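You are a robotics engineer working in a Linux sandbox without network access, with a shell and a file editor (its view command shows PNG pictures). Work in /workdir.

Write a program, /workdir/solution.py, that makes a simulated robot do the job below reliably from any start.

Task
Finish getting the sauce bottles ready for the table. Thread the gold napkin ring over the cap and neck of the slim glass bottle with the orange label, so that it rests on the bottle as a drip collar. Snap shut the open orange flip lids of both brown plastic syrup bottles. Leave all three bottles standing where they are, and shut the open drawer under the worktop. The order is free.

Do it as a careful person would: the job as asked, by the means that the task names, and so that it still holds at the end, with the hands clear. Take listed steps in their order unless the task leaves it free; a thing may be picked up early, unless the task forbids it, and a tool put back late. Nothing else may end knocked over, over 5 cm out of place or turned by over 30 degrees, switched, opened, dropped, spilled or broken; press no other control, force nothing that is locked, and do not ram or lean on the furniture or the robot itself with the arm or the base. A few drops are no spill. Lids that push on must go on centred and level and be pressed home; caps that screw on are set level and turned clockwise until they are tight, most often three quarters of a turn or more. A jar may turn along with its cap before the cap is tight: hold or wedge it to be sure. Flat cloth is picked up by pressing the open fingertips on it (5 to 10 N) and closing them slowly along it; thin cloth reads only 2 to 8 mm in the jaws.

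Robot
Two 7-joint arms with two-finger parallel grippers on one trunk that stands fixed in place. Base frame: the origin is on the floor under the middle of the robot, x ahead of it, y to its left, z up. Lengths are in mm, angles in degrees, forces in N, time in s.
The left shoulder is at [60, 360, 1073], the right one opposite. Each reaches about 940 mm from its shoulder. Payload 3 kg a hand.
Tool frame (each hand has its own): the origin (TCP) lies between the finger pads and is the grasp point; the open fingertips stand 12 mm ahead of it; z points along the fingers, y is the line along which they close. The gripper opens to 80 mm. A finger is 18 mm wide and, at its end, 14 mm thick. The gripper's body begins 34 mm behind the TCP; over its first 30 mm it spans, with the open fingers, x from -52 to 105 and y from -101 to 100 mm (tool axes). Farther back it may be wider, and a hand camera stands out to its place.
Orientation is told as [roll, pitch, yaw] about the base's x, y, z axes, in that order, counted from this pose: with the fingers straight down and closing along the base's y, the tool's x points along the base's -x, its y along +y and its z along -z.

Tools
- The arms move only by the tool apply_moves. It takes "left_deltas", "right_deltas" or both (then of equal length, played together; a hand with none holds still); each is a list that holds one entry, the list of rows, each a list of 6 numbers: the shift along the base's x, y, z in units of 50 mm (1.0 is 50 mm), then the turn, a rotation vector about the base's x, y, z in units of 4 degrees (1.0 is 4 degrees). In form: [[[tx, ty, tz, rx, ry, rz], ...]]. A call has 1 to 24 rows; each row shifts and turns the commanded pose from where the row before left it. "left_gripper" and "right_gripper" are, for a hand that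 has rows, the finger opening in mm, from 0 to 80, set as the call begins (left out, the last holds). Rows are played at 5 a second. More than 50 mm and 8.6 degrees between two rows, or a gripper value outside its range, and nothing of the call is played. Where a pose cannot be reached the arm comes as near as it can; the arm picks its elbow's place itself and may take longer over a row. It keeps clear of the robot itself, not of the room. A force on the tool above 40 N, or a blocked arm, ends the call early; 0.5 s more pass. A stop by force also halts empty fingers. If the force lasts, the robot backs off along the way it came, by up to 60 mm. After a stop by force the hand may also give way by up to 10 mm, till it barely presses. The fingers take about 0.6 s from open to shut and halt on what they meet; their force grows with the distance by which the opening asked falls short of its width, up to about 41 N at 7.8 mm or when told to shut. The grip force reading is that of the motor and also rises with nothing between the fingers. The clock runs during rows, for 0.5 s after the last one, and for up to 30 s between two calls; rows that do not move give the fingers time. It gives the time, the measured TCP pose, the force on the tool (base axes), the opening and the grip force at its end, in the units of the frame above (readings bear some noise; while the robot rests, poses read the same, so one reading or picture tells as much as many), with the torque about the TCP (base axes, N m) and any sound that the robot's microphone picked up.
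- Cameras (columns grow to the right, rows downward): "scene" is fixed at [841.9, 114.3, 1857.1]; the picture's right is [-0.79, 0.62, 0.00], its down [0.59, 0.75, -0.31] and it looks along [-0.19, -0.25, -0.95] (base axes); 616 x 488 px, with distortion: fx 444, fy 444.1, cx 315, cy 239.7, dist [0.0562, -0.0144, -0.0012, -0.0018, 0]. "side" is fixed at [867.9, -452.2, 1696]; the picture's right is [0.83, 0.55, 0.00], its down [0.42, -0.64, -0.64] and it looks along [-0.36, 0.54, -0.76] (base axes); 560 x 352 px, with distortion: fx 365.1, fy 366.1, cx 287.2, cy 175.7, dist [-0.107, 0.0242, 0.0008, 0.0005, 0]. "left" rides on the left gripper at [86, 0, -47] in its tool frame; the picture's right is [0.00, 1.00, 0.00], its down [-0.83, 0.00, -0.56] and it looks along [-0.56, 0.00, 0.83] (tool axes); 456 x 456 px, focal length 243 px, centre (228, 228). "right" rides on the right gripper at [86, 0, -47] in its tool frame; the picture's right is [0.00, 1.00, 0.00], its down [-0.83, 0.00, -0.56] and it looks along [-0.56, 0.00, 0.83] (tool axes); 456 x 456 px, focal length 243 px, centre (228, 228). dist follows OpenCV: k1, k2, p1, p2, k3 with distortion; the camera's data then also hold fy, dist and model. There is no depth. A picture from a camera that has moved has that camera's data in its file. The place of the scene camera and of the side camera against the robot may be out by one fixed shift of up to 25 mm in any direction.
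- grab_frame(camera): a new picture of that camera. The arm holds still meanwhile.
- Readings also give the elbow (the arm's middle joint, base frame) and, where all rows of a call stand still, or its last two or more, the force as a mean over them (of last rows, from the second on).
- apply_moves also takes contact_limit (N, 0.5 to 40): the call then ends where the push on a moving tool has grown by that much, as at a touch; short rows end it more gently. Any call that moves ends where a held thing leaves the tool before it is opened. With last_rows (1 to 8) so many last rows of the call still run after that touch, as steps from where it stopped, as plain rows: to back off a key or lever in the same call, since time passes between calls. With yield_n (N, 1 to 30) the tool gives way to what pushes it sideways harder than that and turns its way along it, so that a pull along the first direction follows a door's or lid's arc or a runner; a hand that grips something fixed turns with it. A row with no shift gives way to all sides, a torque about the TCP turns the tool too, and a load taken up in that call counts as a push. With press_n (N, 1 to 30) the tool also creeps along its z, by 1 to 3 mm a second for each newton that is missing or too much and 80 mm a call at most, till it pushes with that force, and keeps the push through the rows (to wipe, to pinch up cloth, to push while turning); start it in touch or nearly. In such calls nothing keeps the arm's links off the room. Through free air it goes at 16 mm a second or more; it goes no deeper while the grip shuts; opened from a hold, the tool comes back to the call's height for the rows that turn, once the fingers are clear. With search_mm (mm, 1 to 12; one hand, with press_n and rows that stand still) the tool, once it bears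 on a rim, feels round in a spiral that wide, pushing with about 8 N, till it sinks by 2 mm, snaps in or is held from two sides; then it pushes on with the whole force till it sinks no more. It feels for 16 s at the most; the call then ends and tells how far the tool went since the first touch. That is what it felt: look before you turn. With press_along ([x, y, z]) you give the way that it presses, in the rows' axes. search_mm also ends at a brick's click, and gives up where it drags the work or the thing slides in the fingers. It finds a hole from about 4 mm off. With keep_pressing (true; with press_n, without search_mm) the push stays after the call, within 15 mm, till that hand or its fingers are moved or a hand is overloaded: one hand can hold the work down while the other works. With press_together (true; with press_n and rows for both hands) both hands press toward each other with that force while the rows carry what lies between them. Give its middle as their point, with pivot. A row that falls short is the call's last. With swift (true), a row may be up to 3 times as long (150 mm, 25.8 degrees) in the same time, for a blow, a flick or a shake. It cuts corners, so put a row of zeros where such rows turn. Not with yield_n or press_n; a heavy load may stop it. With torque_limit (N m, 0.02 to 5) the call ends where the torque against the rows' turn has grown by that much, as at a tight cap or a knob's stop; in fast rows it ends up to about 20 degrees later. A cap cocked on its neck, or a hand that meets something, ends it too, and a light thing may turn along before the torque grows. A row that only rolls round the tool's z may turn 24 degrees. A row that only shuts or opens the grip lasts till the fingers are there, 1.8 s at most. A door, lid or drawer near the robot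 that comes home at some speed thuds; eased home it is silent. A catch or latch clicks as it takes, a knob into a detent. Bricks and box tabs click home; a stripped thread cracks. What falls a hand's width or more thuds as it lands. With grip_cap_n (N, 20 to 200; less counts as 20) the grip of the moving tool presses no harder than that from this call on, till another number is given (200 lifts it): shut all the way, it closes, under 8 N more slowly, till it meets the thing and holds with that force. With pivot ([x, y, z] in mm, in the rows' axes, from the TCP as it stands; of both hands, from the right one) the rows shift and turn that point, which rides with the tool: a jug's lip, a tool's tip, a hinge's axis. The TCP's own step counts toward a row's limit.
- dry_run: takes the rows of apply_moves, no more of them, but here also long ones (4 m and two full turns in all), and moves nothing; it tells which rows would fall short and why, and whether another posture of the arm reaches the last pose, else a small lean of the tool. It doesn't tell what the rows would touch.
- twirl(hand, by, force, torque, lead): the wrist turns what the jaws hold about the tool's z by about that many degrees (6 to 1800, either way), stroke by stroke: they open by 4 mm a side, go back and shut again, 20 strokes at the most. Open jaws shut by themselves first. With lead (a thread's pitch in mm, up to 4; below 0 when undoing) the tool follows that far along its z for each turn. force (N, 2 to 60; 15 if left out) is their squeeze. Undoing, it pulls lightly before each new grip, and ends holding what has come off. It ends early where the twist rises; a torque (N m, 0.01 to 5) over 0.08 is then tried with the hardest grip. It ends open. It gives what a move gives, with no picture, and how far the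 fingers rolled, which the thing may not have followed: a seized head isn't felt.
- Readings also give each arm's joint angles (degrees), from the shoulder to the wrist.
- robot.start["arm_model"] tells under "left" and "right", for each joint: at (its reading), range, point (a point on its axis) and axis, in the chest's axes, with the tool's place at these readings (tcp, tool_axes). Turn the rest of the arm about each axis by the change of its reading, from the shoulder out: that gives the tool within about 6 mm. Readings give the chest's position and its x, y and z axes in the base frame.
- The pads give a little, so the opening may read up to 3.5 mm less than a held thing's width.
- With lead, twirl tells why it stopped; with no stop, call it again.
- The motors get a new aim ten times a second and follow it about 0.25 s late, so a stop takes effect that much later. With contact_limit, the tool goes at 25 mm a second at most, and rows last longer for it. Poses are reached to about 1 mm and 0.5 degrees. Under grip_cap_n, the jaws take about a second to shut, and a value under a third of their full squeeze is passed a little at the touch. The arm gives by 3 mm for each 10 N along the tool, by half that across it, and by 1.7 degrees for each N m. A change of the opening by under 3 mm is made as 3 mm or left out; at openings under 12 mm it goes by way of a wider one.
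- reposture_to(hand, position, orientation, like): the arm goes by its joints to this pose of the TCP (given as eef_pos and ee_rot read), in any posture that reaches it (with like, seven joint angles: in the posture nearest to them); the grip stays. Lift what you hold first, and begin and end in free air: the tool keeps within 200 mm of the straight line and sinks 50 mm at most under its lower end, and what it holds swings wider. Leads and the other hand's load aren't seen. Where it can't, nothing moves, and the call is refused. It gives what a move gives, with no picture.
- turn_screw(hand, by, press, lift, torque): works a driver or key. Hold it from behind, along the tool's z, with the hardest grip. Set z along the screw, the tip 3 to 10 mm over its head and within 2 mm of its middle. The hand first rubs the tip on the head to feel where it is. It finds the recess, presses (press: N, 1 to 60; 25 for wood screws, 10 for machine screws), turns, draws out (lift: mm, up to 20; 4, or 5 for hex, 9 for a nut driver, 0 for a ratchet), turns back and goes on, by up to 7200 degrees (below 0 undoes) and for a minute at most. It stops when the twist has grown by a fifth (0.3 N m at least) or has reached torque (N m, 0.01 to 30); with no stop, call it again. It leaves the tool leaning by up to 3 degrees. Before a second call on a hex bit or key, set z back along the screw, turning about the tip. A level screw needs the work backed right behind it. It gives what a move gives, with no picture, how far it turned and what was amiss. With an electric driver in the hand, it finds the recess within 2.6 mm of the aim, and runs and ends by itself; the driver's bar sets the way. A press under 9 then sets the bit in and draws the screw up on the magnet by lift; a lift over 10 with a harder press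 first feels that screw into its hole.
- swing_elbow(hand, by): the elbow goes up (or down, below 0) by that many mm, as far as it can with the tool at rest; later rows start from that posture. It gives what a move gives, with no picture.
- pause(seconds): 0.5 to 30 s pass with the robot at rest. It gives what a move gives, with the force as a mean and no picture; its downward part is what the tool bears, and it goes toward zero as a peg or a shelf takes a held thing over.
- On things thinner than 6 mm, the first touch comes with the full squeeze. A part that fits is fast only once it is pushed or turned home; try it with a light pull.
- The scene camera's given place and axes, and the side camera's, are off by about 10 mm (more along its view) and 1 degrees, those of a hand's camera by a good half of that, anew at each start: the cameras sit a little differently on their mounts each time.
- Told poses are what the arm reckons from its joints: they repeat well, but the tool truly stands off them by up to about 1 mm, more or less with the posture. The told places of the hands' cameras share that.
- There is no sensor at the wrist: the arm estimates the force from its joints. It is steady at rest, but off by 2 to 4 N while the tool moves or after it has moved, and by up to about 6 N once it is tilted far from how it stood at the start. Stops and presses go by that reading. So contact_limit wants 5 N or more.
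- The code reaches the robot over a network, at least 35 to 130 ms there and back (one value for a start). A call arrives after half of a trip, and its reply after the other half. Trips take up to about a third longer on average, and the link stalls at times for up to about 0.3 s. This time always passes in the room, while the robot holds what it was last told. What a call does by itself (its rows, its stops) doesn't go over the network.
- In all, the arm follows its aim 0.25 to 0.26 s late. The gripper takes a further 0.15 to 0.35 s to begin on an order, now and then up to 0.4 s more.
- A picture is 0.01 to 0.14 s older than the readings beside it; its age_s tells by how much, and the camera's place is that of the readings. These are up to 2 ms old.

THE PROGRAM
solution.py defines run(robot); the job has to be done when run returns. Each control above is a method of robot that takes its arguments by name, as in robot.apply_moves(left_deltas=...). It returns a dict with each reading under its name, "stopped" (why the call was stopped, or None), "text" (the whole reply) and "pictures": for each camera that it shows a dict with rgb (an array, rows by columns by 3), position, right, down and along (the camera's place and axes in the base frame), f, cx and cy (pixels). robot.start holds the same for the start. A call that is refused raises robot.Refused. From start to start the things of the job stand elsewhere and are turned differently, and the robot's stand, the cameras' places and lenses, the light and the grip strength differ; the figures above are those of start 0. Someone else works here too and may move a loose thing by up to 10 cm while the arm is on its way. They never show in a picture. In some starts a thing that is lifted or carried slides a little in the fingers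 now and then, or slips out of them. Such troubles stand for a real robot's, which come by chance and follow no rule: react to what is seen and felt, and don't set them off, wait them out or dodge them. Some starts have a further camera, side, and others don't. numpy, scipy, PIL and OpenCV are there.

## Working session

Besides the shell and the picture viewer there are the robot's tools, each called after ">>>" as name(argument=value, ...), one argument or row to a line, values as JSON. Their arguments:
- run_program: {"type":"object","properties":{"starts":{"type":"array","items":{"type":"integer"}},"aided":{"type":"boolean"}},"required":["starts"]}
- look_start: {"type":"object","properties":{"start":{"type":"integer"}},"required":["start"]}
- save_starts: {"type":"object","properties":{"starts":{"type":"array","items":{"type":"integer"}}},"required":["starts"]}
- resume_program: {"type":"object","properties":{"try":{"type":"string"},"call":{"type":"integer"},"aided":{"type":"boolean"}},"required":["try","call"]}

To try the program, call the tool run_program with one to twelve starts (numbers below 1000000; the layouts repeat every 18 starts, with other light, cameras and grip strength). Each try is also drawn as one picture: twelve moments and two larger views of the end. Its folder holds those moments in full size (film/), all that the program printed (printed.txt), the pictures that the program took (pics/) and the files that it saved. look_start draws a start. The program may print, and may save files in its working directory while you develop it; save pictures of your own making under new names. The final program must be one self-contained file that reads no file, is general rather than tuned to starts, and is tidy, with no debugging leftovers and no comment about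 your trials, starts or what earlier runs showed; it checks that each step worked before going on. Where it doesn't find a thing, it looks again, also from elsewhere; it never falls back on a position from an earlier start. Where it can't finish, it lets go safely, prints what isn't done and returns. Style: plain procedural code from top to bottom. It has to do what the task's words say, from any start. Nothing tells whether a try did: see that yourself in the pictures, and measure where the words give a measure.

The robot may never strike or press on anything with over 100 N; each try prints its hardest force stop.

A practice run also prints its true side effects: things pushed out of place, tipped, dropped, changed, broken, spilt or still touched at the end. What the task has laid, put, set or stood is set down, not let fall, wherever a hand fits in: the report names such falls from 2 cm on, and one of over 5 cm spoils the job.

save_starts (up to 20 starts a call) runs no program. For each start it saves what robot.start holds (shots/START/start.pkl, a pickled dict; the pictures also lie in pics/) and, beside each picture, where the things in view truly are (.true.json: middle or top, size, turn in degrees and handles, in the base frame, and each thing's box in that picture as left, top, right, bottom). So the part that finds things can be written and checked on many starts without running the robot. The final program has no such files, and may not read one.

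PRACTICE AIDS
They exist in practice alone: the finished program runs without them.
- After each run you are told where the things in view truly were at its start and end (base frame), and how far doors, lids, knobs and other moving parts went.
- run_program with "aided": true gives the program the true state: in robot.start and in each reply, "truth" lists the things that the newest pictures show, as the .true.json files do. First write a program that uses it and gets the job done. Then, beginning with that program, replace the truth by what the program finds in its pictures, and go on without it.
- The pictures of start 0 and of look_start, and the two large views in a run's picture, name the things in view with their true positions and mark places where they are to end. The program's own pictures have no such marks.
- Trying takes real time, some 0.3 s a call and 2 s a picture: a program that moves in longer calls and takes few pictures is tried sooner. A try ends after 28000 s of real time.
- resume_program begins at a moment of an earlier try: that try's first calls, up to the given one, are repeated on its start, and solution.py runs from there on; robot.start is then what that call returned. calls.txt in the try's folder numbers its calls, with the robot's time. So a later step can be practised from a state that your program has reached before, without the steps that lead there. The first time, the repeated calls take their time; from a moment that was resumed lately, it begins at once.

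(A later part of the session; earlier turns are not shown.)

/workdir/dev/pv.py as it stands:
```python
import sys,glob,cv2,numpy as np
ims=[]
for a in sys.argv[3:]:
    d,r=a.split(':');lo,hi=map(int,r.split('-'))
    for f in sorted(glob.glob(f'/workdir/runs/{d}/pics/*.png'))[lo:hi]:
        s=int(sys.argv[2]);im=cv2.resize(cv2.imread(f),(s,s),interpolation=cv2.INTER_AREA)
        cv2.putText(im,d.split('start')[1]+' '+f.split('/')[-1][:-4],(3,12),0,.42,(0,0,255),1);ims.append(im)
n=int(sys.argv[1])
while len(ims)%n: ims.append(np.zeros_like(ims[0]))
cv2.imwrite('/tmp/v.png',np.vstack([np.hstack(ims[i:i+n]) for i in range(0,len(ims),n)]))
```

>>> run_program(
  starts=[7210,7212,7214,7215,7216,7217,7202,7205,7211,7213,7203,7207],
)

```text
start 7210: the program ran to its end; ended at 279 s after 150 calls; force stops 0; side effects: none; picture: runs/029_start7210/film.png
truly, at the start (base frame, mm): napkin ring middle [710.0, 261.0, 924.0], turned -47.0 degrees; tangy sauce bottle middle [860.0, 50.0, 1001.0], turned 174.0 degrees; top end drawer middle [703.0, -257.0, 796.0], slid to 140.0 (shut 0.0, open 420.0); maple flavour bottle flip lid middle [820.0, 156.0, 1094.0], turned to 110.0 degrees (shut 0.0, open 150.0); second maple flavour bottle flip lid middle [830.0, -224.0, 1094.0], turned to 110.0 degrees (shut 0.0, open 150.0); maple flavour bottle middle [830.0, -195.0, 993.0], turned -180.0 degrees; maple flavour bottle middle [820.0, 185.0, 993.0], turned -180.0 degrees; lid middle [860.0, 50.0, 1087.0], turned 174.0 degrees
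truly, at the end (base frame, mm): napkin ring middle [860.0, 50.0, 1032.0], turned -69.0 degrees; tangy sauce bottle middle [860.0, 50.0, 1001.0], turned 174.0 degrees; top end drawer middle [843.0, -257.0, 796.0], slid to 0.0 (shut 0.0, open 420.0); maple flavour bottle flip lid middle [820.0, 185.0, 1081.0], turned to 0.0 degrees (shut 0.0, open 150.0); second maple flavour bottle flip lid middle [830.0, -195.0, 1081.0], turned to -0.0 degrees (shut 0.0, open 150.0)
truly, parts that move: top end drawer slides from 0 (shut) to 420 (open) mm: 140 at the start, -0 to 140 on the way, 0 at the end; maple flavour bottle flip lid turns from 0 (shut) to 150 (open) degrees: 110 at the start, 0 to 110 on the way, 0 at the end; second maple flavour bottle flip lid turns from 0 (shut) to 150 (open) degrees: 110 at the start, -0 to 110 on the way, -0 at the end; blender speed dial turns from 0 (shut) to 120 (open) degrees: 0 at the start, 0 to 0 on the way, 0 at the end; hob plus key slides from 0 (shut) to 2 (open) mm: -0 at the start, -0 to -0 on the way, -0 at the end; hob minus key slides from 0 (shut) to 2 (open) mm: -0 at the start, -0 to -0 on the way, -0 at the end; second end drawer slides from 0 (shut) to 420 (open) mm: 0 at the start, 0 to 0 on the way, 0 at the end; third end drawer slides from 0 (shut) to 420 (open) mm: 0 at the start, 0 to 0 on the way, 0 at the end

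start 7212: the program ran to its end; ended at 234 s after 122 calls; force stops 0; side effects: none; picture: runs/029_start7212/film.png
truly, at the start (base frame, mm): napkin ring middle [753.0, 132.0, 924.0], turned -66.0 degrees; tangy sauce bottle middle [816.0, -3.0, 1001.0], turned -60.0 degrees; top end drawer middle [753.0, -208.0, 796.0], slid to 140.0 (shut 0.0, open 420.0); maple flavour bottle flip lid middle [870.0, 206.0, 1094.0], turned to 110.0 degrees (shut 0.0, open 150.0); second maple flavour bottle flip lid middle [880.0, -174.0, 1094.0], turned to 110.0 degrees (shut 0.0, open 150.0); lid middle [816.0, -3.0, 1087.0], turned -60.0 degrees; maple flavour bottle middle [880.0, -145.0, 993.0], turned 180.0 degrees
truly, at the end (base frame, mm): napkin ring middle [816.0, -3.0, 1032.0], turned -69.0 degrees; tangy sauce bottle middle [816.0, -3.0, 1001.0], turned -60.0 degrees; top end drawer middle [893.0, -208.0, 796.0], slid to 0.0 (shut 0.0, open 420.0); maple flavour bottle flip lid middle [870.0, 235.0, 1081.0], turned to 0.0 degrees (shut 0.0, open 150.0); second maple flavour bottle flip lid middle [880.0, -145.0, 1081.0], turned to 0.0 degrees (shut 0.0, open 150.0)
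truly, parts that move: top end drawer slides from 0 (shut) to 420 (open) mm: 140 at the start, -0 to 140 on the way, 0 at the end; maple flavour bottle flip lid turns from 0 (shut) to 150 (open) degrees: 110 at the start, 0 to 110 on the way, 0 at the end; second maple flavour bottle flip lid turns from 0 (shut) to 150 (open) degrees: 110 at the start, 0 to 110 on the way, 0 at the end; hob plus key slides from 0 (shut) to 2 (open) mm: -0 at the start, -0 to -0 on the way, -0 at the end; hob minus key slides from 0 (shut) to 2 (open) mm: -0 at the start, -0 to -0 on the way, -0 at the end; blender speed dial turns from 0 (shut) to 120 (open) degrees: 0 at the start, 0 to 0 on the way, 0 at the end; third end drawer slides from 0 (shut) to 420 (open) mm: 0 at the start, 0 to 0 on the way, 0 at the end; right pan cupboard door turns from 0 (shut) to 100 (open) degrees: 0 at the start, 0 to 0 on the way, 0 at the end

start 7214: the program ran to its end; ended at 256 s after 143 calls; force stops 0; side effects: none; picture: runs/029_start7214/film.png
truly, at the start (base frame, mm): napkin ring middle [666.0, -225.0, 924.0], turned -174.0 degrees; tangy sauce bottle middle [700.0, 65.0, 1001.0], turned -157.0 degrees; top end drawer middle [703.0, -257.0, 796.0], slid to 140.0 (shut 0.0, open 420.0); maple flavour bottle flip lid middle [820.0, 156.0, 1094.0], turned to 110.0 degrees (shut 0.0, open 150.0); second maple flavour bottle flip lid middle [830.0, -224.0, 1094.0], turned to 110.0 degrees (shut 0.0, open 150.0); lid middle [700.0, 65.0, 1087.0], turned -157.0 degrees
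truly, at the end (base frame, mm): napkin ring middle [700.0, 65.0, 1032.0], turned -137.0 degrees; tangy sauce bottle middle [700.0, 65.0, 1001.0], turned -157.0 degrees; top end drawer middle [843.0, -257.0, 796.0], slid to 0.0 (shut 0.0, open 420.0); maple flavour bottle flip lid middle [820.0, 185.0, 1081.0], turned to -0.0 degrees (shut 0.0, open 150.0); second maple flavour bottle flip lid middle [830.0, -195.0, 1081.0], turned to -0.0 degrees (shut 0.0, open 150.0)
truly, parts that move: top end drawer slides from 0 (shut) to 420 (open) mm: 140 at the start, -0 to 140 on the way, 0 at the end; maple flavour bottle flip lid turns from 0 (shut) to 150 (open) degrees: 110 at the start, -0 to 110 on the way, -0 at the end; second maple flavour bottle flip lid turns from 0 (shut) to 150 (open) degrees: 110 at the start, 0 to 110 on the way, -0 at the end; blender speed dial turns from 0 (shut) to 120 (open) degrees: 0 at the start, 0 to 0 on the way, 0 at the end; hob plus key slides from 0 (shut) to 2 (open) mm: -0 at the start, -0 to -0 on the way, -0 at the end; hob minus key slides from 0 (shut) to 2 (open) mm: -0 at the start, -0 to -0 on the way, -0 at the end; third end drawer slides from 0 (shut) to 420 (open) mm: 0 at the start, 0 to 0 on the way, 0 at the end; second end drawer slides from 0 (shut) to 420 (open) mm: 0 at the start, 0 to 0 on the way, 0 at the end

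start 7215: the program ran to its end; ended at 233 s after 128 calls; force stops 0; side effects: none; picture: runs/029_start7215/film.png
truly, at the start (base frame, mm): napkin ring middle [682.0, 292.0, 924.0], turned 79.0 degrees; tangy sauce bottle middle [747.0, 119.0, 1001.0], turned 75.0 degrees; top end drawer middle [703.0, -158.0, 796.0], slid to 140.0 (shut 0.0, open 420.0); maple flavour bottle flip lid middle [820.0, 256.0, 1094.0], turned to 110.0 degrees (shut 0.0, open 150.0); second maple flavour bottle flip lid middle [830.0, -124.0, 1094.0], turned to 110.0 degrees (shut 0.0, open 150.0); lid middle [747.0, 119.0, 1087.0], turned 75.0 degrees
truly, at the end (base frame, mm): napkin ring middle [747.0, 118.0, 1032.0], turned 67.0 degrees; tangy sauce bottle middle [747.0, 119.0, 1001.0], turned 75.0 degrees; top end drawer middle [843.0, -158.0, 796.0], slid to -0.0 (shut 0.0, open 420.0); maple flavour bottle flip lid middle [820.0, 285.0, 1081.0], turned to -0.0 degrees (shut 0.0, open 150.0); second maple flavour bottle flip lid middle [830.0, -95.0, 1081.0], turned to -0.0 degrees (shut 0.0, open 150.0)
truly, parts that move: top end drawer slides from 0 (shut) to 420 (open) mm: 140 at the start, -0 to 140 on the way, -0 at the end; maple flavour bottle flip lid turns from 0 (shut) to 150 (open) degrees: 110 at the start, -0 to 110 on the way, -0 at the end; second maple flavour bottle flip lid turns from 0 (shut) to 150 (open) degrees: 110 at the start, -0 to 110 on the way, -0 at the end; blender speed dial turns from 0 (shut) to 120 (open) degrees: 0 at the start, 0 to 0 on the way, 0 at the end; hob plus key slides from 0 (shut) to 2 (open) mm: -0 at the start, -0 to -0 on the way, -0 at the end; third end drawer slides from 0 (shut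) to 420 (open) mm: 0 at the start, 0 to 0 on the way, 0 at the end; second end drawer slides from 0 (shut) to 420 (open) mm: 0 at the start, 0 to 0 on the way, 0 at the end; hob minus key slides from 0 (shut) to 2 (open) mm: -0 at the start, -0 to -0 on the way, -0 at the end

start 7216: the program ran to its end; ended at 259 s after 132 calls; force stops 0; side effects: none; picture: runs/029_start7216/film.png
truly, at the start (base frame, mm): napkin ring middle [729.0, 120.0, 924.0], turned 37.0 degrees; tangy sauce bottle middle [871.0, -27.0, 1001.0], turned 83.0 degrees; top end drawer middle [703.0, -257.0, 796.0], slid to 140.0 (shut 0.0, open 420.0); maple flavour bottle flip lid middle [820.0, 156.0, 1094.0], turned to 110.0 degrees (shut 0.0, open 150.0); second maple flavour bottle flip lid middle [830.0, -224.0, 1094.0], turned to 110.0 degrees (shut 0.0, open 150.0); maple flavour bottle middle [820.0, 185.0, 993.0], turned -180.0 degrees; lid middle [871.0, -27.0, 1087.0], turned 83.0 degrees
truly, at the end (base frame, mm): napkin ring middle [871.0, -27.0, 1032.0], turned 24.0 degrees; tangy sauce bottle middle [871.0, -27.0, 1001.0], turned 83.0 degrees; top end drawer middle [843.0, -257.0, 796.0], slid to -0.0 (shut 0.0, open 420.0); maple flavour bottle flip lid middle [820.0, 185.0, 1081.0], turned to -0.0 degrees (shut 0.0, open 150.0); second maple flavour bottle flip lid middle [830.0, -195.0, 1081.0], turned to -0.0 degrees (shut 0.0, open 150.0)
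truly, parts that move: top end drawer slides from 0 (shut) to 420 (open) mm: 140 at the start, -0 to 140 on the way, -0 at the end; maple flavour bottle flip lid turns from 0 (shut) to 150 (open) degrees: 110 at the start, -0 to 110 on the way, -0 at the end; second maple flavour bottle flip lid turns from 0 (shut) to 150 (open) degrees: 110 at the start, -0 to 110 on the way, -0 at the end; hob plus key slides from 0 (shut) to 2 (open) mm: -0 at the start, -0 to -0 on the way, -0 at the end; hob minus key slides from 0 (shut) to 2 (open) mm: -0 at the start, -0 to -0 on the way, -0 at the end; blender speed dial turns from 0 (shut) to 120 (open) degrees: 0 at the start, 0 to 0 on the way, 0 at the end; third end drawer slides from 0 (shut) to 420 (open) mm: 0 at the start, 0 to 0 on the way, 0 at the end; second end drawer slides from 0 (shut) to 420 (open) mm: 0 at the start, 0 to 0 on the way, 0 at the end

start 7217: the program ran to its end; ended at 225 s after 125 calls; force stops 0; side effects: none; picture: runs/029_start7217/film.png
truly, at the start (base frame, mm): napkin ring middle [684.0, 13.0, 924.0], turned -10.0 degrees; tangy sauce bottle middle [686.0, -83.0, 1001.0], turned 70.0 degrees; top end drawer middle [703.0, -257.0, 796.0], slid to 140.0 (shut 0.0, open 420.0); maple flavour bottle flip lid middle [820.0, 156.0, 1094.0], turned to 110.0 degrees (shut 0.0, open 150.0); second maple flavour bottle flip lid middle [830.0, -224.0, 1094.0], turned to 110.0 degrees (shut 0.0, open 150.0); lid middle [686.0, -83.0, 1087.0], turned 70.0 degrees
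truly, at the end (base frame, mm): napkin ring middle [686.0, -83.0, 1032.0], turned -13.0 degrees; tangy sauce bottle middle [686.0, -83.0, 1002.0], turned 70.0 degrees; top end drawer middle [843.0, -257.0, 796.0], slid to -0.0 (shut 0.0, open 420.0); maple flavour bottle flip lid middle [820.0, 185.0, 1081.0], turned to 0.0 degrees (shut 0.0, open 150.0); second maple flavour bottle flip lid middle [830.0, -195.0, 1081.0], turned to 0.0 degrees (shut 0.0, open 150.0)
truly, parts that move: top end drawer slides from 0 (shut) to 420 (open) mm: 140 at the start, -0 to 140 on the way, -0 at the end; maple flavour bottle flip lid turns from 0 (shut) to 150 (open) degrees: 110 at the start, 0 to 110 on the way, 0 at the end; second maple flavour bottle flip lid turns from 0 (shut) to 150 (open) degrees: 110 at the start, 0 to 110 on the way, 0 at the end; hob plus key slides from 0 (shut) to 2 (open) mm: -0 at the start, -0 to -0 on the way, -0 at the end; hob minus key slides from 0 (shut) to 2 (open) mm: -0 at the start, -0 to -0 on the way, -0 at the end; blender speed dial turns from 0 (shut) to 120 (open) degrees: 0 at the start, 0 to 0 on the way, 0 at the end; third end drawer slides from 0 (shut) to 420 (open) mm: 0 at the start, 0 to 0 on the way, 0 at the end; second end drawer slides from 0 (shut) to 420 (open) mm: 0 at the start, 0 to 0 on the way, 0 at the end

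start 7202: the program ran to its end; ended at 207 s after 117 calls; force stops 0; side effects: none; picture: runs/029_start7202/film.png
truly, at the start (base frame, mm): napkin ring middle [459.0, 572.0, 924.0], turned 62.0 degrees; tangy sauce bottle middle [660.0, 556.0, 1001.0], turned -12.0 degrees; top end drawer middle [644.0, 351.0, 796.0], slid to 140.0 (shut 0.0, open 420.0); maple flavour bottle flip lid middle [434.0, 726.0, 1094.0], turned to 110.0 degrees (shut 0.0, open 150.0); second maple flavour bottle flip lid middle [710.0, 464.0, 1094.0], turned to 110.0 degrees (shut 0.0, open 150.0); lid middle [660.0, 556.0, 1087.0], turned -12.0 degrees; maple flavour bottle middle [414.0, 746.0, 993.0], turned -135.0 degrees
truly, at the end (base frame, mm): napkin ring middle [658.0, 556.0, 1032.0], turned 12.0 degrees; tangy sauce bottle middle [660.0, 556.0, 1001.0], turned -12.0 degrees; top end drawer middle [743.0, 450.0, 796.0], slid to 0.0 (shut 0.0, open 420.0); maple flavour bottle flip lid middle [413.0, 746.0, 1081.0], turned to 0.0 degrees (shut 0.0, open 150.0); second maple flavour bottle flip lid middle [689.0, 485.0, 1081.0], turned to 0.0 degrees (shut 0.0, open 150.0); lid middle [660.0, 556.0, 1087.0], turned -12.0 degrees
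truly, parts that move: top end drawer slides from 0 (shut) to 420 (open) mm: 140 at the start, -0 to 140 on the way, 0 at the end; maple flavour bottle flip lid turns from 0 (shut) to 150 (open) degrees: 110 at the start, 0 to 110 on the way, 0 at the end; second maple flavour bottle flip lid turns from 0 (shut) to 150 (open) degrees: 110 at the start, 0 to 110 on the way, 0 at the end; blender speed dial turns from 0 (shut) to 120 (open) degrees: 0 at the start, 0 to 0 on the way, 0 at the end; hob plus key slides from 0 (shut) to 2 (open) mm: -0 at the start, -0 to -0 on the way, -0 at the end; hob minus key slides from 0 (shut) to 2 (open) mm: -0 at the start, -0 to -0 on the way, -0 at the end; third end drawer slides from 0 (shut) to 420 (open) mm: 0 at the start, 0 to 0 on the way, 0 at the end; second end drawer slides from 0 (shut) to 420 (open) mm: 0 at the start, 0 to 0 on the way, 0 at the end

start 7205: the program ran to its end; ended at 203 s after 116 calls; force stops 0; side effects: none; picture: runs/029_start7205/film.png
truly, at the start (base frame, mm): napkin ring middle [571.0, 651.0, 924.0], turned 110.0 degrees; tangy sauce bottle middle [482.0, 449.0, 1001.0], turned 21.0 degrees; top end drawer middle [680.0, 315.0, 796.0], slid to 140.0 (shut 0.0, open 420.0); maple flavour bottle flip lid middle [469.0, 690.0, 1094.0], turned to 110.0 degrees (shut 0.0, open 150.0); second maple flavour bottle flip lid middle [745.0, 429.0, 1094.0], turned to 110.0 degrees (shut 0.0, open 150.0); lid middle [482.0, 449.0, 1087.0], turned 21.0 degrees; maple flavour bottle middle [449.0, 711.0, 993.0], turned -135.0 degrees; maple flavour bottle middle [725.0, 449.0, 993.0], turned -135.0 degrees
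truly, at the end (base frame, mm): napkin ring middle [480.0, 448.0, 1032.0], turned 81.0 degrees; tangy sauce bottle middle [481.0, 449.0, 1001.0], turned 21.0 degrees; top end drawer middle [779.0, 414.0, 796.0], slid to -0.0 (shut 0.0, open 420.0); maple flavour bottle flip lid middle [449.0, 711.0, 1081.0], turned to 0.0 degrees (shut 0.0, open 150.0); second maple flavour bottle flip lid middle [724.0, 449.0, 1081.0], turned to 0.0 degrees (shut 0.0, open 150.0); lid middle [481.0, 449.0, 1087.0], turned 21.0 degrees
truly, parts that move: top end drawer slides from 0 (shut) to 420 (open) mm: 140 at the start, -0 to 140 on the way, -0 at the end; maple flavour bottle flip lid turns from 0 (shut) to 150 (open) degrees: 110 at the start, 0 to 110 on the way, 0 at the end; second maple flavour bottle flip lid turns from 0 (shut) to 150 (open) degrees: 110 at the start, 0 to 110 on the way, 0 at the end; blender speed dial turns from 0 (shut) to 120 (open) degrees: 0 at the start, 0 to 0 on the way, 0 at the end; hob plus key slides from 0 (shut) to 2 (open) mm: -0 at the start, -0 to -0 on the way, -0 at the end; hob minus key slides from 0 (shut) to 2 (open) mm: -0 at the start, -0 to -0 on the way, -0 at the end; second end drawer slides from 0 (shut) to 420 (open) mm: 0 at the start, 0 to 0 on the way, 0 at the end; third end drawer slides from 0 (shut) to 420 (open) mm: 0 at the start, 0 to 0 on the way, 0 at the end

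start 7211: the program ran to its end; ended at 194 s after 116 calls; force stops 0; side effects: none; picture: runs/029_start7211/film.png
truly, at the start (base frame, mm): napkin ring middle [384.0, 670.0, 924.0], turned -134.0 degrees; tangy sauce bottle middle [511.0, 639.0, 1001.0], turned 31.0 degrees; top end drawer middle [680.0, 315.0, 796.0], slid to 140.0 (shut 0.0, open 420.0); maple flavour bottle flip lid middle [469.0, 690.0, 1094.0], turned to 110.0 degrees (shut 0.0, open 150.0); second maple flavour bottle flip lid middle [745.0, 429.0, 1094.0], turned to 110.0 degrees (shut 0.0, open 150.0); lid middle [511.0, 639.0, 1087.0], turned 31.0 degrees; maple flavour bottle middle [449.0, 711.0, 993.0], turned -135.0 degrees
truly, at the end (base frame, mm): napkin ring middle [511.0, 638.0, 1032.0], turned -144.0 degrees; tangy sauce bottle middle [511.0, 639.0, 1002.0], turned 31.0 degrees; top end drawer middle [779.0, 414.0, 796.0], slid to 0.0 (shut 0.0, open 420.0); maple flavour bottle flip lid middle [449.0, 711.0, 1081.0], turned to 0.0 degrees (shut 0.0, open 150.0); second maple flavour bottle flip lid middle [725.0, 449.0, 1081.0], turned to -0.0 degrees (shut 0.0, open 150.0); lid middle [511.0, 639.0, 1088.0], turned 31.0 degrees
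truly, parts that move: top end drawer slides from 0 (shut) to 420 (open) mm: 140 at the start, -0 to 140 on the way, 0 at the end; maple flavour bottle flip lid turns from 0 (shut) to 150 (open) degrees: 110 at the start, 0 to 110 on the way, 0 at the end; second maple flavour bottle flip lid turns from 0 (shut) to 150 (open) degrees: 110 at the start, -0 to 110 on the way, -0 at the end; hob plus key slides from 0 (shut) to 2 (open) mm: -0 at the start, -0 to -0 on the way, -0 at the end; hob minus key slides from 0 (shut) to 2 (open) mm: -0 at the start, -0 to -0 on the way, -0 at the end; blender speed dial turns from 0 (shut) to 120 (open) degrees: 0 at the start, 0 to 0 on the way, 0 at the end; second end drawer slides from 0 (shut) to 420 (open) mm: 0 at the start, 0 to 0 on the way, 0 at the end; third end drawer slides from 0 (shut) to 420 (open) mm: 0 at the start, 0 to 0 on the way, 0 at the end

start 7213: the program ran to its end; ended at 187 s after 115 calls; force stops 0; side effects: none; picture: runs/029_start7213/film.png
truly, at the start (base frame, mm): napkin ring middle [559.0, 464.0, 924.0], turned 122.0 degrees; tangy sauce bottle middle [660.0, 547.0, 1001.0], turned 130.0 degrees; top end drawer middle [679.0, 315.0, 796.0], slid to 140.0 (shut 0.0, open 420.0); maple flavour bottle flip lid middle [469.0, 690.0, 1094.0], turned to 110.0 degrees (shut 0.0, open 150.0); second maple flavour bottle flip lid middle [745.0, 429.0, 1094.0], turned to 110.0 degrees (shut 0.0, open 150.0); maple flavour bottle middle [449.0, 711.0, 993.0], turned -135.0 degrees; lid middle [660.0, 547.0, 1087.0], turned 130.0 degrees
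truly, at the end (base frame, mm): napkin ring middle [661.0, 547.0, 1032.0], turned 130.0 degrees; tangy sauce bottle middle [660.0, 547.0, 1002.0], turned 130.0 degrees; top end drawer middle [778.0, 415.0, 796.0], slid to -0.0 (shut 0.0, open 420.0); maple flavour bottle flip lid middle [449.0, 711.0, 1081.0], turned to 0.0 degrees (shut 0.0, open 150.0); second maple flavour bottle flip lid middle [724.0, 449.0, 1081.0], turned to 0.0 degrees (shut 0.0, open 150.0); lid middle [660.0, 547.0, 1088.0], turned 130.0 degrees
truly, parts that move: top end drawer slides from 0 (shut) to 420 (open) mm: 140 at the start, -0 to 140 on the way, -0 at the end; maple flavour bottle flip lid turns from 0 (shut) to 150 (open) degrees: 110 at the start, 0 to 110 on the way, 0 at the end; second maple flavour bottle flip lid turns from 0 (shut) to 150 (open) degrees: 110 at the start, 0 to 110 on the way, 0 at the end; hob plus key slides from 0 (shut) to 2 (open) mm: -0 at the start, -0 to -0 on the way, -0 at the end; hob minus key slides from 0 (shut) to 2 (open) mm: -0 at the start, -0 to -0 on the way, -0 at the end; blender speed dial turns from 0 (shut) to 120 (open) degrees: 0 at the start, 0 to 0 on the way, 0 at the end; third end drawer slides from 0 (shut) to 420 (open) mm: 0 at the start, 0 to 0 on the way, 0 at the end; second end drawer slides from 0 (shut) to 420 (open) mm: 0 at the start, 0 to 0 on the way, 0 at the end

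start 7203: the program ran to its end; ended at 221 s after 126 calls; force stops 0; side effects: none; picture: runs/029_start7203/film.png
truly, at the start (base frame, mm): napkin ring middle [712.0, 14.0, 924.0], turned 49.0 degrees; tangy sauce bottle middle [939.0, -20.0, 1001.0], turned 137.0 degrees; top end drawer middle [703.0, -207.0, 796.0], slid to 140.0 (shut 0.0, open 420.0); maple flavour bottle flip lid middle [820.0, 206.0, 1094.0], turned to 110.0 degrees (shut 0.0, open 150.0); second maple flavour bottle flip lid middle [830.0, -174.0, 1094.0], turned to 110.0 degrees (shut 0.0, open 150.0); maple flavour bottle middle [820.0, 235.0, 993.0], turned -180.0 degrees
truly, at the end (base frame, mm): napkin ring middle [940.0, -20.0, 1032.0], turned 77.0 degrees; tangy sauce bottle middle [939.0, -20.0, 1001.0], turned 137.0 degrees; top end drawer middle [843.0, -207.0, 796.0], slid to 0.0 (shut 0.0, open 420.0); maple flavour bottle flip lid middle [820.0, 235.0, 1081.0], turned to -0.0 degrees (shut 0.0, open 150.0); second maple flavour bottle flip lid middle [830.0, -145.0, 1081.0], turned to -0.0 degrees (shut 0.0, open 150.0)
truly, parts that move: top end drawer slides from 0 (shut) to 420 (open) mm: 140 at the start, -0 to 140 on the way, 0 at the end; maple flavour bottle flip lid turns from 0 (shut) to 150 (open) degrees: 110 at the start, -0 to 110 on the way, -0 at the end; second maple flavour bottle flip lid turns from 0 (shut) to 150 (open) degrees: 110 at the start, -0 to 110 on the way, -0 at the end; hob plus key slides from 0 (shut) to 2 (open) mm: -0 at the start, -0 to -0 on the way, -0 at the end; hob minus key slides from 0 (shut) to 2 (open) mm: -0 at the start, -0 to -0 on the way, -0 at the end; blender speed dial turns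 from 0 (shut) to 120 (open) degrees: 0 at the start, 0 to 0 on the way, 0 at the end; third end drawer slides from 0 (shut) to 420 (open) mm: 0 at the start, 0 to 0 on the way, 0 at the end; second end drawer slides from 0 (shut) to 420 (open) mm: 0 at the start, 0 to 0 on the way, 0 at the end

start 7207: the program ran to its end; ended at 253 s after 130 calls; force stops 0; side effects: none; picture: runs/029_start7207/film.png
truly, at the start (base frame, mm): napkin ring middle [713.0, -76.0, 924.0], turned -156.0 degrees; tangy sauce bottle middle [912.0, 97.0, 1001.0], turned 82.0 degrees; top end drawer middle [703.0, -258.0, 796.0], slid to 140.0 (shut 0.0, open 420.0); maple flavour bottle flip lid middle [820.0, 156.0, 1094.0], turned to 110.0 degrees (shut 0.0, open 150.0); second maple flavour bottle flip lid middle [830.0, -224.0, 1094.0], turned to 110.0 degrees (shut 0.0, open 150.0); maple flavour bottle middle [830.0, -195.0, 993.0], turned 180.0 degrees; maple flavour bottle middle [820.0, 185.0, 993.0], turned 180.0 degrees; lid middle [912.0, 97.0, 1087.0], turned 82.0 degrees; blender speed dial middle [953.0, -370.0, 985.0], turned to 0.0 degrees (shut 0.0, open 120.0)
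truly, at the end (base frame, mm): napkin ring middle [912.0, 97.0, 1032.0], turned -126.0 degrees; tangy sauce bottle middle [912.0, 97.0, 1002.0], turned 82.0 degrees; top end drawer middle [843.0, -258.0, 796.0], slid to 0.0 (shut 0.0, open 420.0); maple flavour bottle flip lid middle [820.0, 185.0, 1081.0], turned to -0.0 degrees (shut 0.0, open 150.0); second maple flavour bottle flip lid middle [830.0, -195.0, 1081.0], turned to -0.0 degrees (shut 0.0, open 150.0)
truly, parts that move: top end drawer slides from 0 (shut) to 420 (open) mm: 140 at the start, -0 to 140 on the way, 0 at the end; maple flavour bottle flip lid turns from 0 (shut) to 150 (open) degrees: 110 at the start, -0 to 110 on the way, -0 at the end; second maple flavour bottle flip lid turns from 0 (shut) to 150 (open) degrees: 110 at the start, -0 to 110 on the way, -0 at the end; blender speed dial turns from 0 (shut) to 120 (open) degrees: 0 at the start, 0 to 0 on the way, 0 at the end; hob minus key slides from 0 (shut) to 2 (open) mm: -0 at the start, -0 to -0 on the way, -0 at the end; third end drawer slides from 0 (shut) to 420 (open) mm: 0 at the start, 0 to 0 on the way, 0 at the end; second end drawer slides from 0 (shut) to 420 (open) mm: 0 at the start, 0 to 0 on the way, 0 at the end; hob plus key slides from 0 (shut) to 2 (open) mm: -0 at the start, -0 to -0 on the way, -0 at the end
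```

```bash
cd /workdir; for d in runs/029_*; do echo $d $(grep -c grab_frame $d/calls.txt) $(grep -c dry_run $d/calls.txt) $(wc -c < $d/printed.txt); done; python3 dev/pv.py 8 200 029_start7210:26-50 029_start7214:26-50
```

```text
runs/029_start7202 32 2 0
runs/029_start7203 33 3 0
runs/029_start7205 32 2 0
runs/029_start7207 32 2 0
runs/029_start7210 41 2 0
runs/029_start7211 32 2 0
runs/029_start7212 32 2 0
runs/029_start7213 32 2 0
runs/029_start7214 36 2 0
runs/029_start7215 32 2 0
runs/029_start7216 32 2 0
runs/029_start7217 32 2 0
```

View /tmp/v.png

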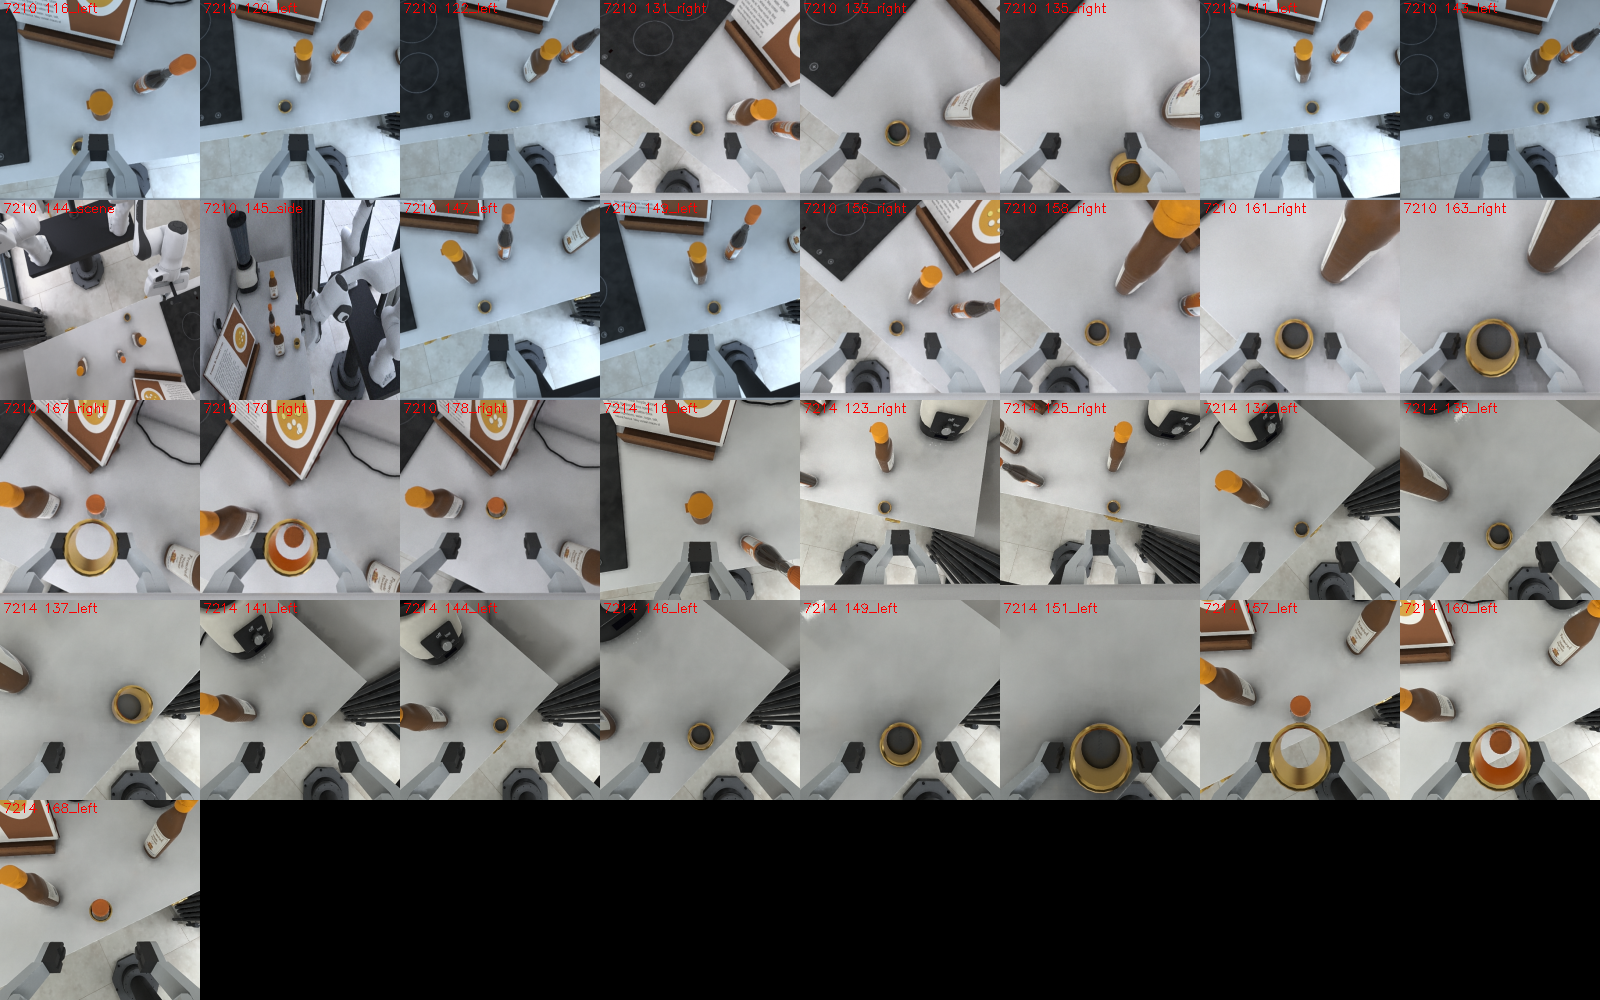

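View /workdir/runs/029_start7210/film.png

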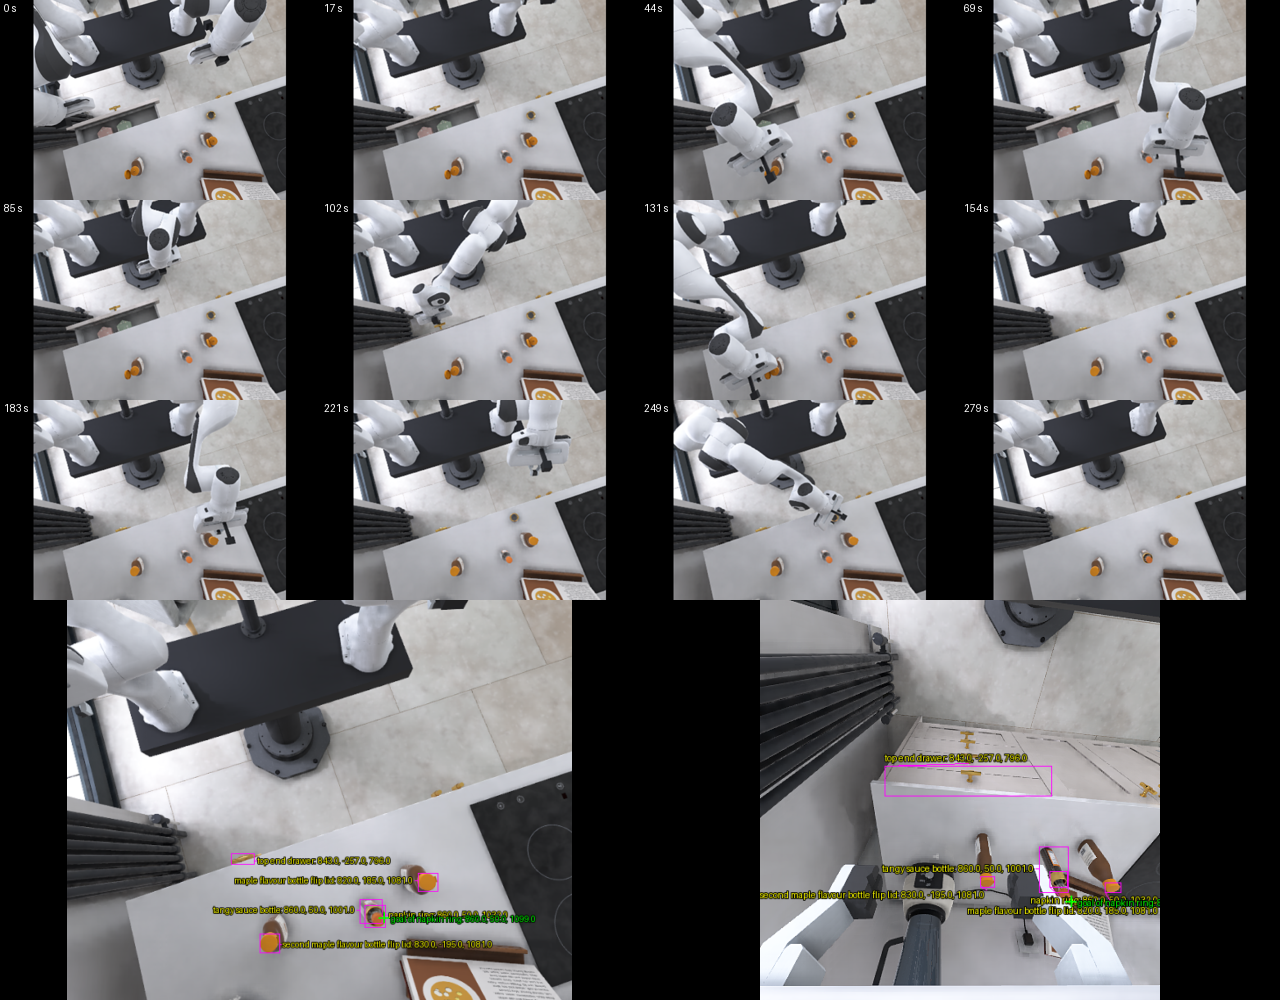

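>>> run_program(
  starts=[7200,7201,7204,7206,7208,7209],
)

```text
start 7200: the program ran to its end; ended at 256 s after 145 calls; force stops 0; side effects: none; picture: runs/030_start7200/film.png
truly, at the start (base frame, mm): napkin ring middle [751.0, 254.0, 924.0], turned 160.0 degrees; tangy sauce bottle middle [708.0, 27.0, 1001.0], turned 57.0 degrees; top end drawer middle [703.0, -258.0, 796.0], slid to 140.0 (shut 0.0, open 420.0); maple flavour bottle flip lid middle [820.0, 156.0, 1094.0], turned to 110.0 degrees (shut 0.0, open 150.0); second maple flavour bottle flip lid middle [830.0, -224.0, 1094.0], turned to 110.0 degrees (shut 0.0, open 150.0); lid middle [708.0, 27.0, 1087.0], turned 57.0 degrees; maple flavour bottle middle [830.0, -195.0, 993.0], turned 180.0 degrees
truly, at the end (base frame, mm): napkin ring middle [708.0, 27.0, 1032.0], turned 135.0 degrees; tangy sauce bottle middle [708.0, 27.0, 1001.0], turned 57.0 degrees; top end drawer middle [843.0, -258.0, 796.0], slid to 0.0 (shut 0.0, open 420.0); maple flavour bottle flip lid middle [820.0, 185.0, 1081.0], turned to -0.0 degrees (shut 0.0, open 150.0); second maple flavour bottle flip lid middle [830.0, -195.0, 1081.0], turned to -0.0 degrees (shut 0.0, open 150.0)
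truly, parts that move: top end drawer slides from 0 (shut) to 420 (open) mm: 140 at the start, -0 to 140 on the way, 0 at the end; maple flavour bottle flip lid turns from 0 (shut) to 150 (open) degrees: 110 at the start, -0 to 110 on the way, -0 at the end; second maple flavour bottle flip lid turns from 0 (shut) to 150 (open) degrees: 110 at the start, -0 to 110 on the way, -0 at the end; hob plus key slides from 0 (shut) to 2 (open) mm: -0 at the start, -0 to -0 on the way, -0 at the end; hob minus key slides from 0 (shut) to 2 (open) mm: -0 at the start, -0 to -0 on the way, -0 at the end; blender speed dial turns from 0 (shut) to 120 (open) degrees: 0 at the start, 0 to 0 on the way, 0 at the end; third end drawer slides from 0 (shut) to 420 (open) mm: 0 at the start, 0 to 0 on the way, 0 at the end; far back ring key slides from 0 (shut) to 2 (open) mm: -0 at the start, -0 to -0 on the way, -0 at the end

start 7201: the program ran to its end; ended at 238 s after 132 calls; force stops 0; side effects: none; picture: runs/030_start7201/film.png
truly, at the start (base frame, mm): napkin ring middle [786.0, 5.0, 924.0], turned -146.0 degrees; tangy sauce bottle middle [878.0, 69.0, 1001.0], turned 10.0 degrees; top end drawer middle [703.0, -258.0, 796.0], slid to 140.0 (shut 0.0, open 420.0); maple flavour bottle flip lid middle [820.0, 156.0, 1094.0], turned to 110.0 degrees (shut 0.0, open 150.0); second maple flavour bottle flip lid middle [830.0, -224.0, 1094.0], turned to 110.0 degrees (shut 0.0, open 150.0); maple flavour bottle middle [820.0, 185.0, 993.0], turned 180.0 degrees; lid middle [878.0, 69.0, 1087.0], turned 10.0 degrees
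truly, at the end (base frame, mm): napkin ring middle [877.0, 68.0, 1032.0], turned -133.0 degrees; tangy sauce bottle middle [878.0, 69.0, 1001.0], turned 10.0 degrees; top end drawer middle [843.0, -258.0, 796.0], slid to 0.0 (shut 0.0, open 420.0); maple flavour bottle flip lid middle [820.0, 185.0, 1081.0], turned to -0.0 degrees (shut 0.0, open 150.0); second maple flavour bottle flip lid middle [830.0, -195.0, 1081.0], turned to 0.0 degrees (shut 0.0, open 150.0)
truly, parts that move: top end drawer slides from 0 (shut) to 420 (open) mm: 140 at the start, -0 to 140 on the way, 0 at the end; maple flavour bottle flip lid turns from 0 (shut) to 150 (open) degrees: 110 at the start, -0 to 110 on the way, -0 at the end; second maple flavour bottle flip lid turns from 0 (shut) to 150 (open) degrees: 110 at the start, 0 to 110 on the way, 0 at the end; hob plus key slides from 0 (shut) to 2 (open) mm: -0 at the start, -0 to -0 on the way, -0 at the end; hob minus key slides from 0 (shut) to 2 (open) mm: -0 at the start, -0 to -0 on the way, -0 at the end; blender speed dial turns from 0 (shut) to 120 (open) degrees: 0 at the start, 0 to 0 on the way, 0 at the end; third end drawer slides from 0 (shut) to 420 (open) mm: 0 at the start, 0 to 0 on the way, 0 at the end; second end drawer slides from 0 (shut) to 420 (open) mm: 0 at the start, 0 to 0 on the way, 0 at the end

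start 7204: the program ran to its end; ended at 253 s after 129 calls; force stops 0; side effects: none; picture: runs/030_start7204/film.png
truly, at the start (base frame, mm): napkin ring middle [693.0, -118.0, 924.0], turned 82.0 degrees; tangy sauce bottle middle [774.0, 218.0, 1001.0], turned -102.0 degrees; top end drawer middle [703.0, -308.0, 796.0], slid to 140.0 (shut 0.0, open 420.0); maple flavour bottle flip lid middle [820.0, 106.0, 1094.0], turned to 110.0 degrees (shut 0.0, open 150.0); second maple flavour bottle flip lid middle [830.0, -274.0, 1094.0], turned to 110.0 degrees (shut 0.0, open 150.0); lid middle [774.0, 218.0, 1087.0], turned -102.0 degrees
truly, at the end (base frame, mm): napkin ring middle [774.0, 218.0, 1032.0], turned 108.0 degrees; tangy sauce bottle middle [774.0, 218.0, 1001.0], turned -102.0 degrees; top end drawer middle [843.0, -308.0, 796.0], slid to -0.0 (shut 0.0, open 420.0); maple flavour bottle flip lid middle [820.0, 135.0, 1081.0], turned to 0.0 degrees (shut 0.0, open 150.0); second maple flavour bottle flip lid middle [830.0, -245.0, 1081.0], turned to -0.0 degrees (shut 0.0, open 150.0)
truly, parts that move: top end drawer slides from 0 (shut) to 420 (open) mm: 140 at the start, -0 to 140 on the way, -0 at the end; maple flavour bottle flip lid turns from 0 (shut) to 150 (open) degrees: 110 at the start, 0 to 110 on the way, 0 at the end; second maple flavour bottle flip lid turns from 0 (shut) to 150 (open) degrees: 110 at the start, -0 to 110 on the way, -0 at the end; blender speed dial turns from 0 (shut) to 120 (open) degrees: 0 at the start, 0 to 0 on the way, 0 at the end; hob plus key slides from 0 (shut) to 2 (open) mm: -0 at the start, -0 to -0 on the way, -0 at the end; hob minus key slides from 0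 (shut) to 2 (open) mm: -0 at the start, -0 to -0 on the way, -0 at the end; third end drawer slides from 0 (shut) to 420 (open) mm: 0 at the start, 0 to 0 on the way, 0 at the end; second end drawer slides from 0 (shut) to 420 (open) mm: 0 at the start, 0 to 0 on the way, 0 at the end

start 7206: the program ran to its end; ended at 231 s after 134 calls; force stops 0; side effects: none; picture: runs/030_start7206/film.png
truly, at the start (base frame, mm): napkin ring middle [822.0, 236.0, 924.0], turned 29.0 degrees; tangy sauce bottle middle [686.0, 30.0, 1001.0], turned -96.0 degrees; top end drawer middle [703.0, -308.0, 796.0], slid to 140.0 (shut 0.0, open 420.0); maple flavour bottle flip lid middle [820.0, 106.0, 1094.0], turned to 110.0 degrees (shut 0.0, open 150.0); second maple flavour bottle flip lid middle [830.0, -274.0, 1094.0], turned to 110.0 degrees (shut 0.0, open 150.0); lid middle [686.0, 30.0, 1087.0], turned -96.0 degrees; maple flavour bottle middle [830.0, -245.0, 993.0], turned 180.0 degrees
truly, at the end (base frame, mm): napkin ring middle [686.0, 30.0, 1032.0], turned 8.0 degrees; tangy sauce bottle middle [686.0, 30.0, 1002.0], turned -96.0 degrees; top end drawer middle [843.0, -308.0, 796.0], slid to -0.0 (shut 0.0, open 420.0); maple flavour bottle flip lid middle [820.0, 135.0, 1081.0], turned to -0.0 degrees (shut 0.0, open 150.0); second maple flavour bottle flip lid middle [830.0, -245.0, 1081.0], turned to -0.0 degrees (shut 0.0, open 150.0)
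truly, parts that move: top end drawer slides from 0 (shut) to 420 (open) mm: 140 at the start, -0 to 140 on the way, -0 at the end; maple flavour bottle flip lid turns from 0 (shut) to 150 (open) degrees: 110 at the start, -0 to 110 on the way, -0 at the end; second maple flavour bottle flip lid turns from 0 (shut) to 150 (open) degrees: 110 at the start, -0 to 110 on the way, -0 at the end; blender speed dial turns from 0 (shut) to 120 (open) degrees: 0 at the start, 0 to 0 on the way, 0 at the end; hob plus key slides from 0 (shut) to 2 (open) mm: -0 at the start, -0 to -0 on the way, -0 at the end; hob minus key slides from 0 (shut) to 2 (open) mm: -0 at the start, -0 to -0 on the way, -0 at the end; third end drawer slides from 0 (shut) to 420 (open) mm: 0 at the start, 0 to 0 on the way, 0 at the end; second end drawer slides from 0 (shut) to 420 (open) mm: 0 at the start, 0 to 0 on the way, 0 at the end

start 7208: the program ran to its end; ended at 234 s after 124 calls; force stops 0; side effects: none; picture: runs/030_start7208/film.png
truly, at the start (base frame, mm): napkin ring middle [719.0, -53.0, 924.0], turned 141.0 degrees; tangy sauce bottle middle [913.0, -82.0, 1001.0], turned 171.0 degrees; top end drawer middle [703.0, -208.0, 796.0], slid to 140.0 (shut 0.0, open 420.0); maple flavour bottle flip lid middle [820.0, 206.0, 1094.0], turned to 110.0 degrees (shut 0.0, open 150.0); second maple flavour bottle flip lid middle [830.0, -174.0, 1094.0], turned to 110.0 degrees (shut 0.0, open 150.0); maple flavour bottle middle [820.0, 235.0, 993.0], turned 180.0 degrees; maple flavour bottle middle [830.0, -145.0, 993.0], turned 180.0 degrees
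truly, at the end (base frame, mm): napkin ring middle [914.0, -82.0, 1032.0], turned 127.0 degrees; tangy sauce bottle middle [913.0, -82.0, 1001.0], turned 171.0 degrees; top end drawer middle [843.0, -208.0, 796.0], slid to -0.0 (shut 0.0, open 420.0); maple flavour bottle flip lid middle [820.0, 235.0, 1081.0], turned to 0.0 degrees (shut 0.0, open 150.0); second maple flavour bottle flip lid middle [830.0, -145.0, 1081.0], turned to -0.0 degrees (shut 0.0, open 150.0)
truly, parts that move: top end drawer slides from 0 (shut) to 420 (open) mm: 140 at the start, -0 to 140 on the way, -0 at the end; maple flavour bottle flip lid turns from 0 (shut) to 150 (open) degrees: 110 at the start, 0 to 110 on the way, 0 at the end; second maple flavour bottle flip lid turns from 0 (shut) to 150 (open) degrees: 110 at the start, -0 to 110 on the way, -0 at the end; hob plus key slides from 0 (shut) to 2 (open) mm: -0 at the start, -0 to -0 on the way, -0 at the end; hob minus key slides from 0 (shut) to 2 (open) mm: -0 at the start, -0 to -0 on the way, -0 at the end; blender speed dial turns from 0 (shut) to 120 (open) degrees: 0 at the start, 0 to 0 on the way, 0 at the end; second end drawer slides from 0 (shut) to 420 (open) mm: 0 at the start, 0 to 0 on the way, 0 at the end; third end drawer slides from 0 (shut) to 420 (open) mm: 0 at the start, 0 to 0 on the way, 0 at the end

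start 7209: the program ran to its end; ended at 245 s after 132 calls; force stops 0; side effects: none; picture: runs/030_start7209/film.png
truly, at the start (base frame, mm): napkin ring middle [750.0, -30.0, 924.0], turned 170.0 degrees; tangy sauce bottle middle [874.0, -80.0, 1001.0], turned -122.0 degrees; top end drawer middle [753.0, -307.0, 796.0], slid to 140.0 (shut 0.0, open 420.0); maple flavour bottle flip lid middle [870.0, 106.0, 1094.0], turned to 110.0 degrees (shut 0.0, open 150.0); second maple flavour bottle flip lid middle [880.0, -274.0, 1094.0], turned to 110.0 degrees (shut 0.0, open 150.0); maple flavour bottle middle [870.0, 135.0, 993.0], turned -180.0 degrees
truly, at the end (base frame, mm): napkin ring middle [874.0, -80.0, 1032.0], turned 161.0 degrees; tangy sauce bottle middle [874.0, -80.0, 1001.0], turned -122.0 degrees; top end drawer middle [893.0, -307.0, 796.0], slid to -0.0 (shut 0.0, open 420.0); maple flavour bottle flip lid middle [870.0, 135.0, 1081.0], turned to 0.0 degrees (shut 0.0, open 150.0); second maple flavour bottle flip lid middle [880.0, -245.0, 1081.0], turned to -0.0 degrees (shut 0.0, open 150.0)
truly, parts that move: top end drawer slides from 0 (shut) to 420 (open) mm: 140 at the start, -0 to 140 on the way, -0 at the end; maple flavour bottle flip lid turns from 0 (shut) to 150 (open) degrees: 110 at the start, 0 to 110 on the way, 0 at the end; second maple flavour bottle flip lid turns from 0 (shut) to 150 (open) degrees: 110 at the start, -0 to 110 on the way, -0 at the end; blender speed dial turns from 0 (shut) to 120 (open) degrees: 0 at the start, 0 to 0 on the way, 0 at the end; hob plus key slides from 0 (shut) to 2 (open) mm: -0 at the start, -0 to -0 on the way, -0 at the end; hob minus key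 slides from 0 (shut) to 2 (open) mm: -0 at the start, -0 to -0 on the way, -0 at the end; third end drawer slides from 0 (shut) to 420 (open) mm: 0 at the start, 0 to 0 on the way, 0 at the end; second end drawer slides from 0 (shut) to 420 (open) mm: 0 at the start, 0 to 0 on the way, 0 at the end
```

```bash
cd /workdir; for d in runs/030_*; do echo $d $(grep -c grab_frame $d/calls.txt) $(grep -c dry_run $d/calls.txt) $(wc -c < $d/printed.txt); done; cmp solution.py dev/v3.py && cmp solution.py runs/030_start7200/solution.py && echo same; python3 dev/pv.py 10 160 030_start7200:27-47 030_start7201:27-37 030_start7206:27-47 030_start7209:27-47 029_start7203:27-37
```

```text
runs/030_start7200 41 2 0
runs/030_start7201 35 2 0
runs/030_start7204 32 2 0
runs/030_start7206 35 2 0
runs/030_start7208 32 2 0
runs/030_start7209 32 2 0
same
```

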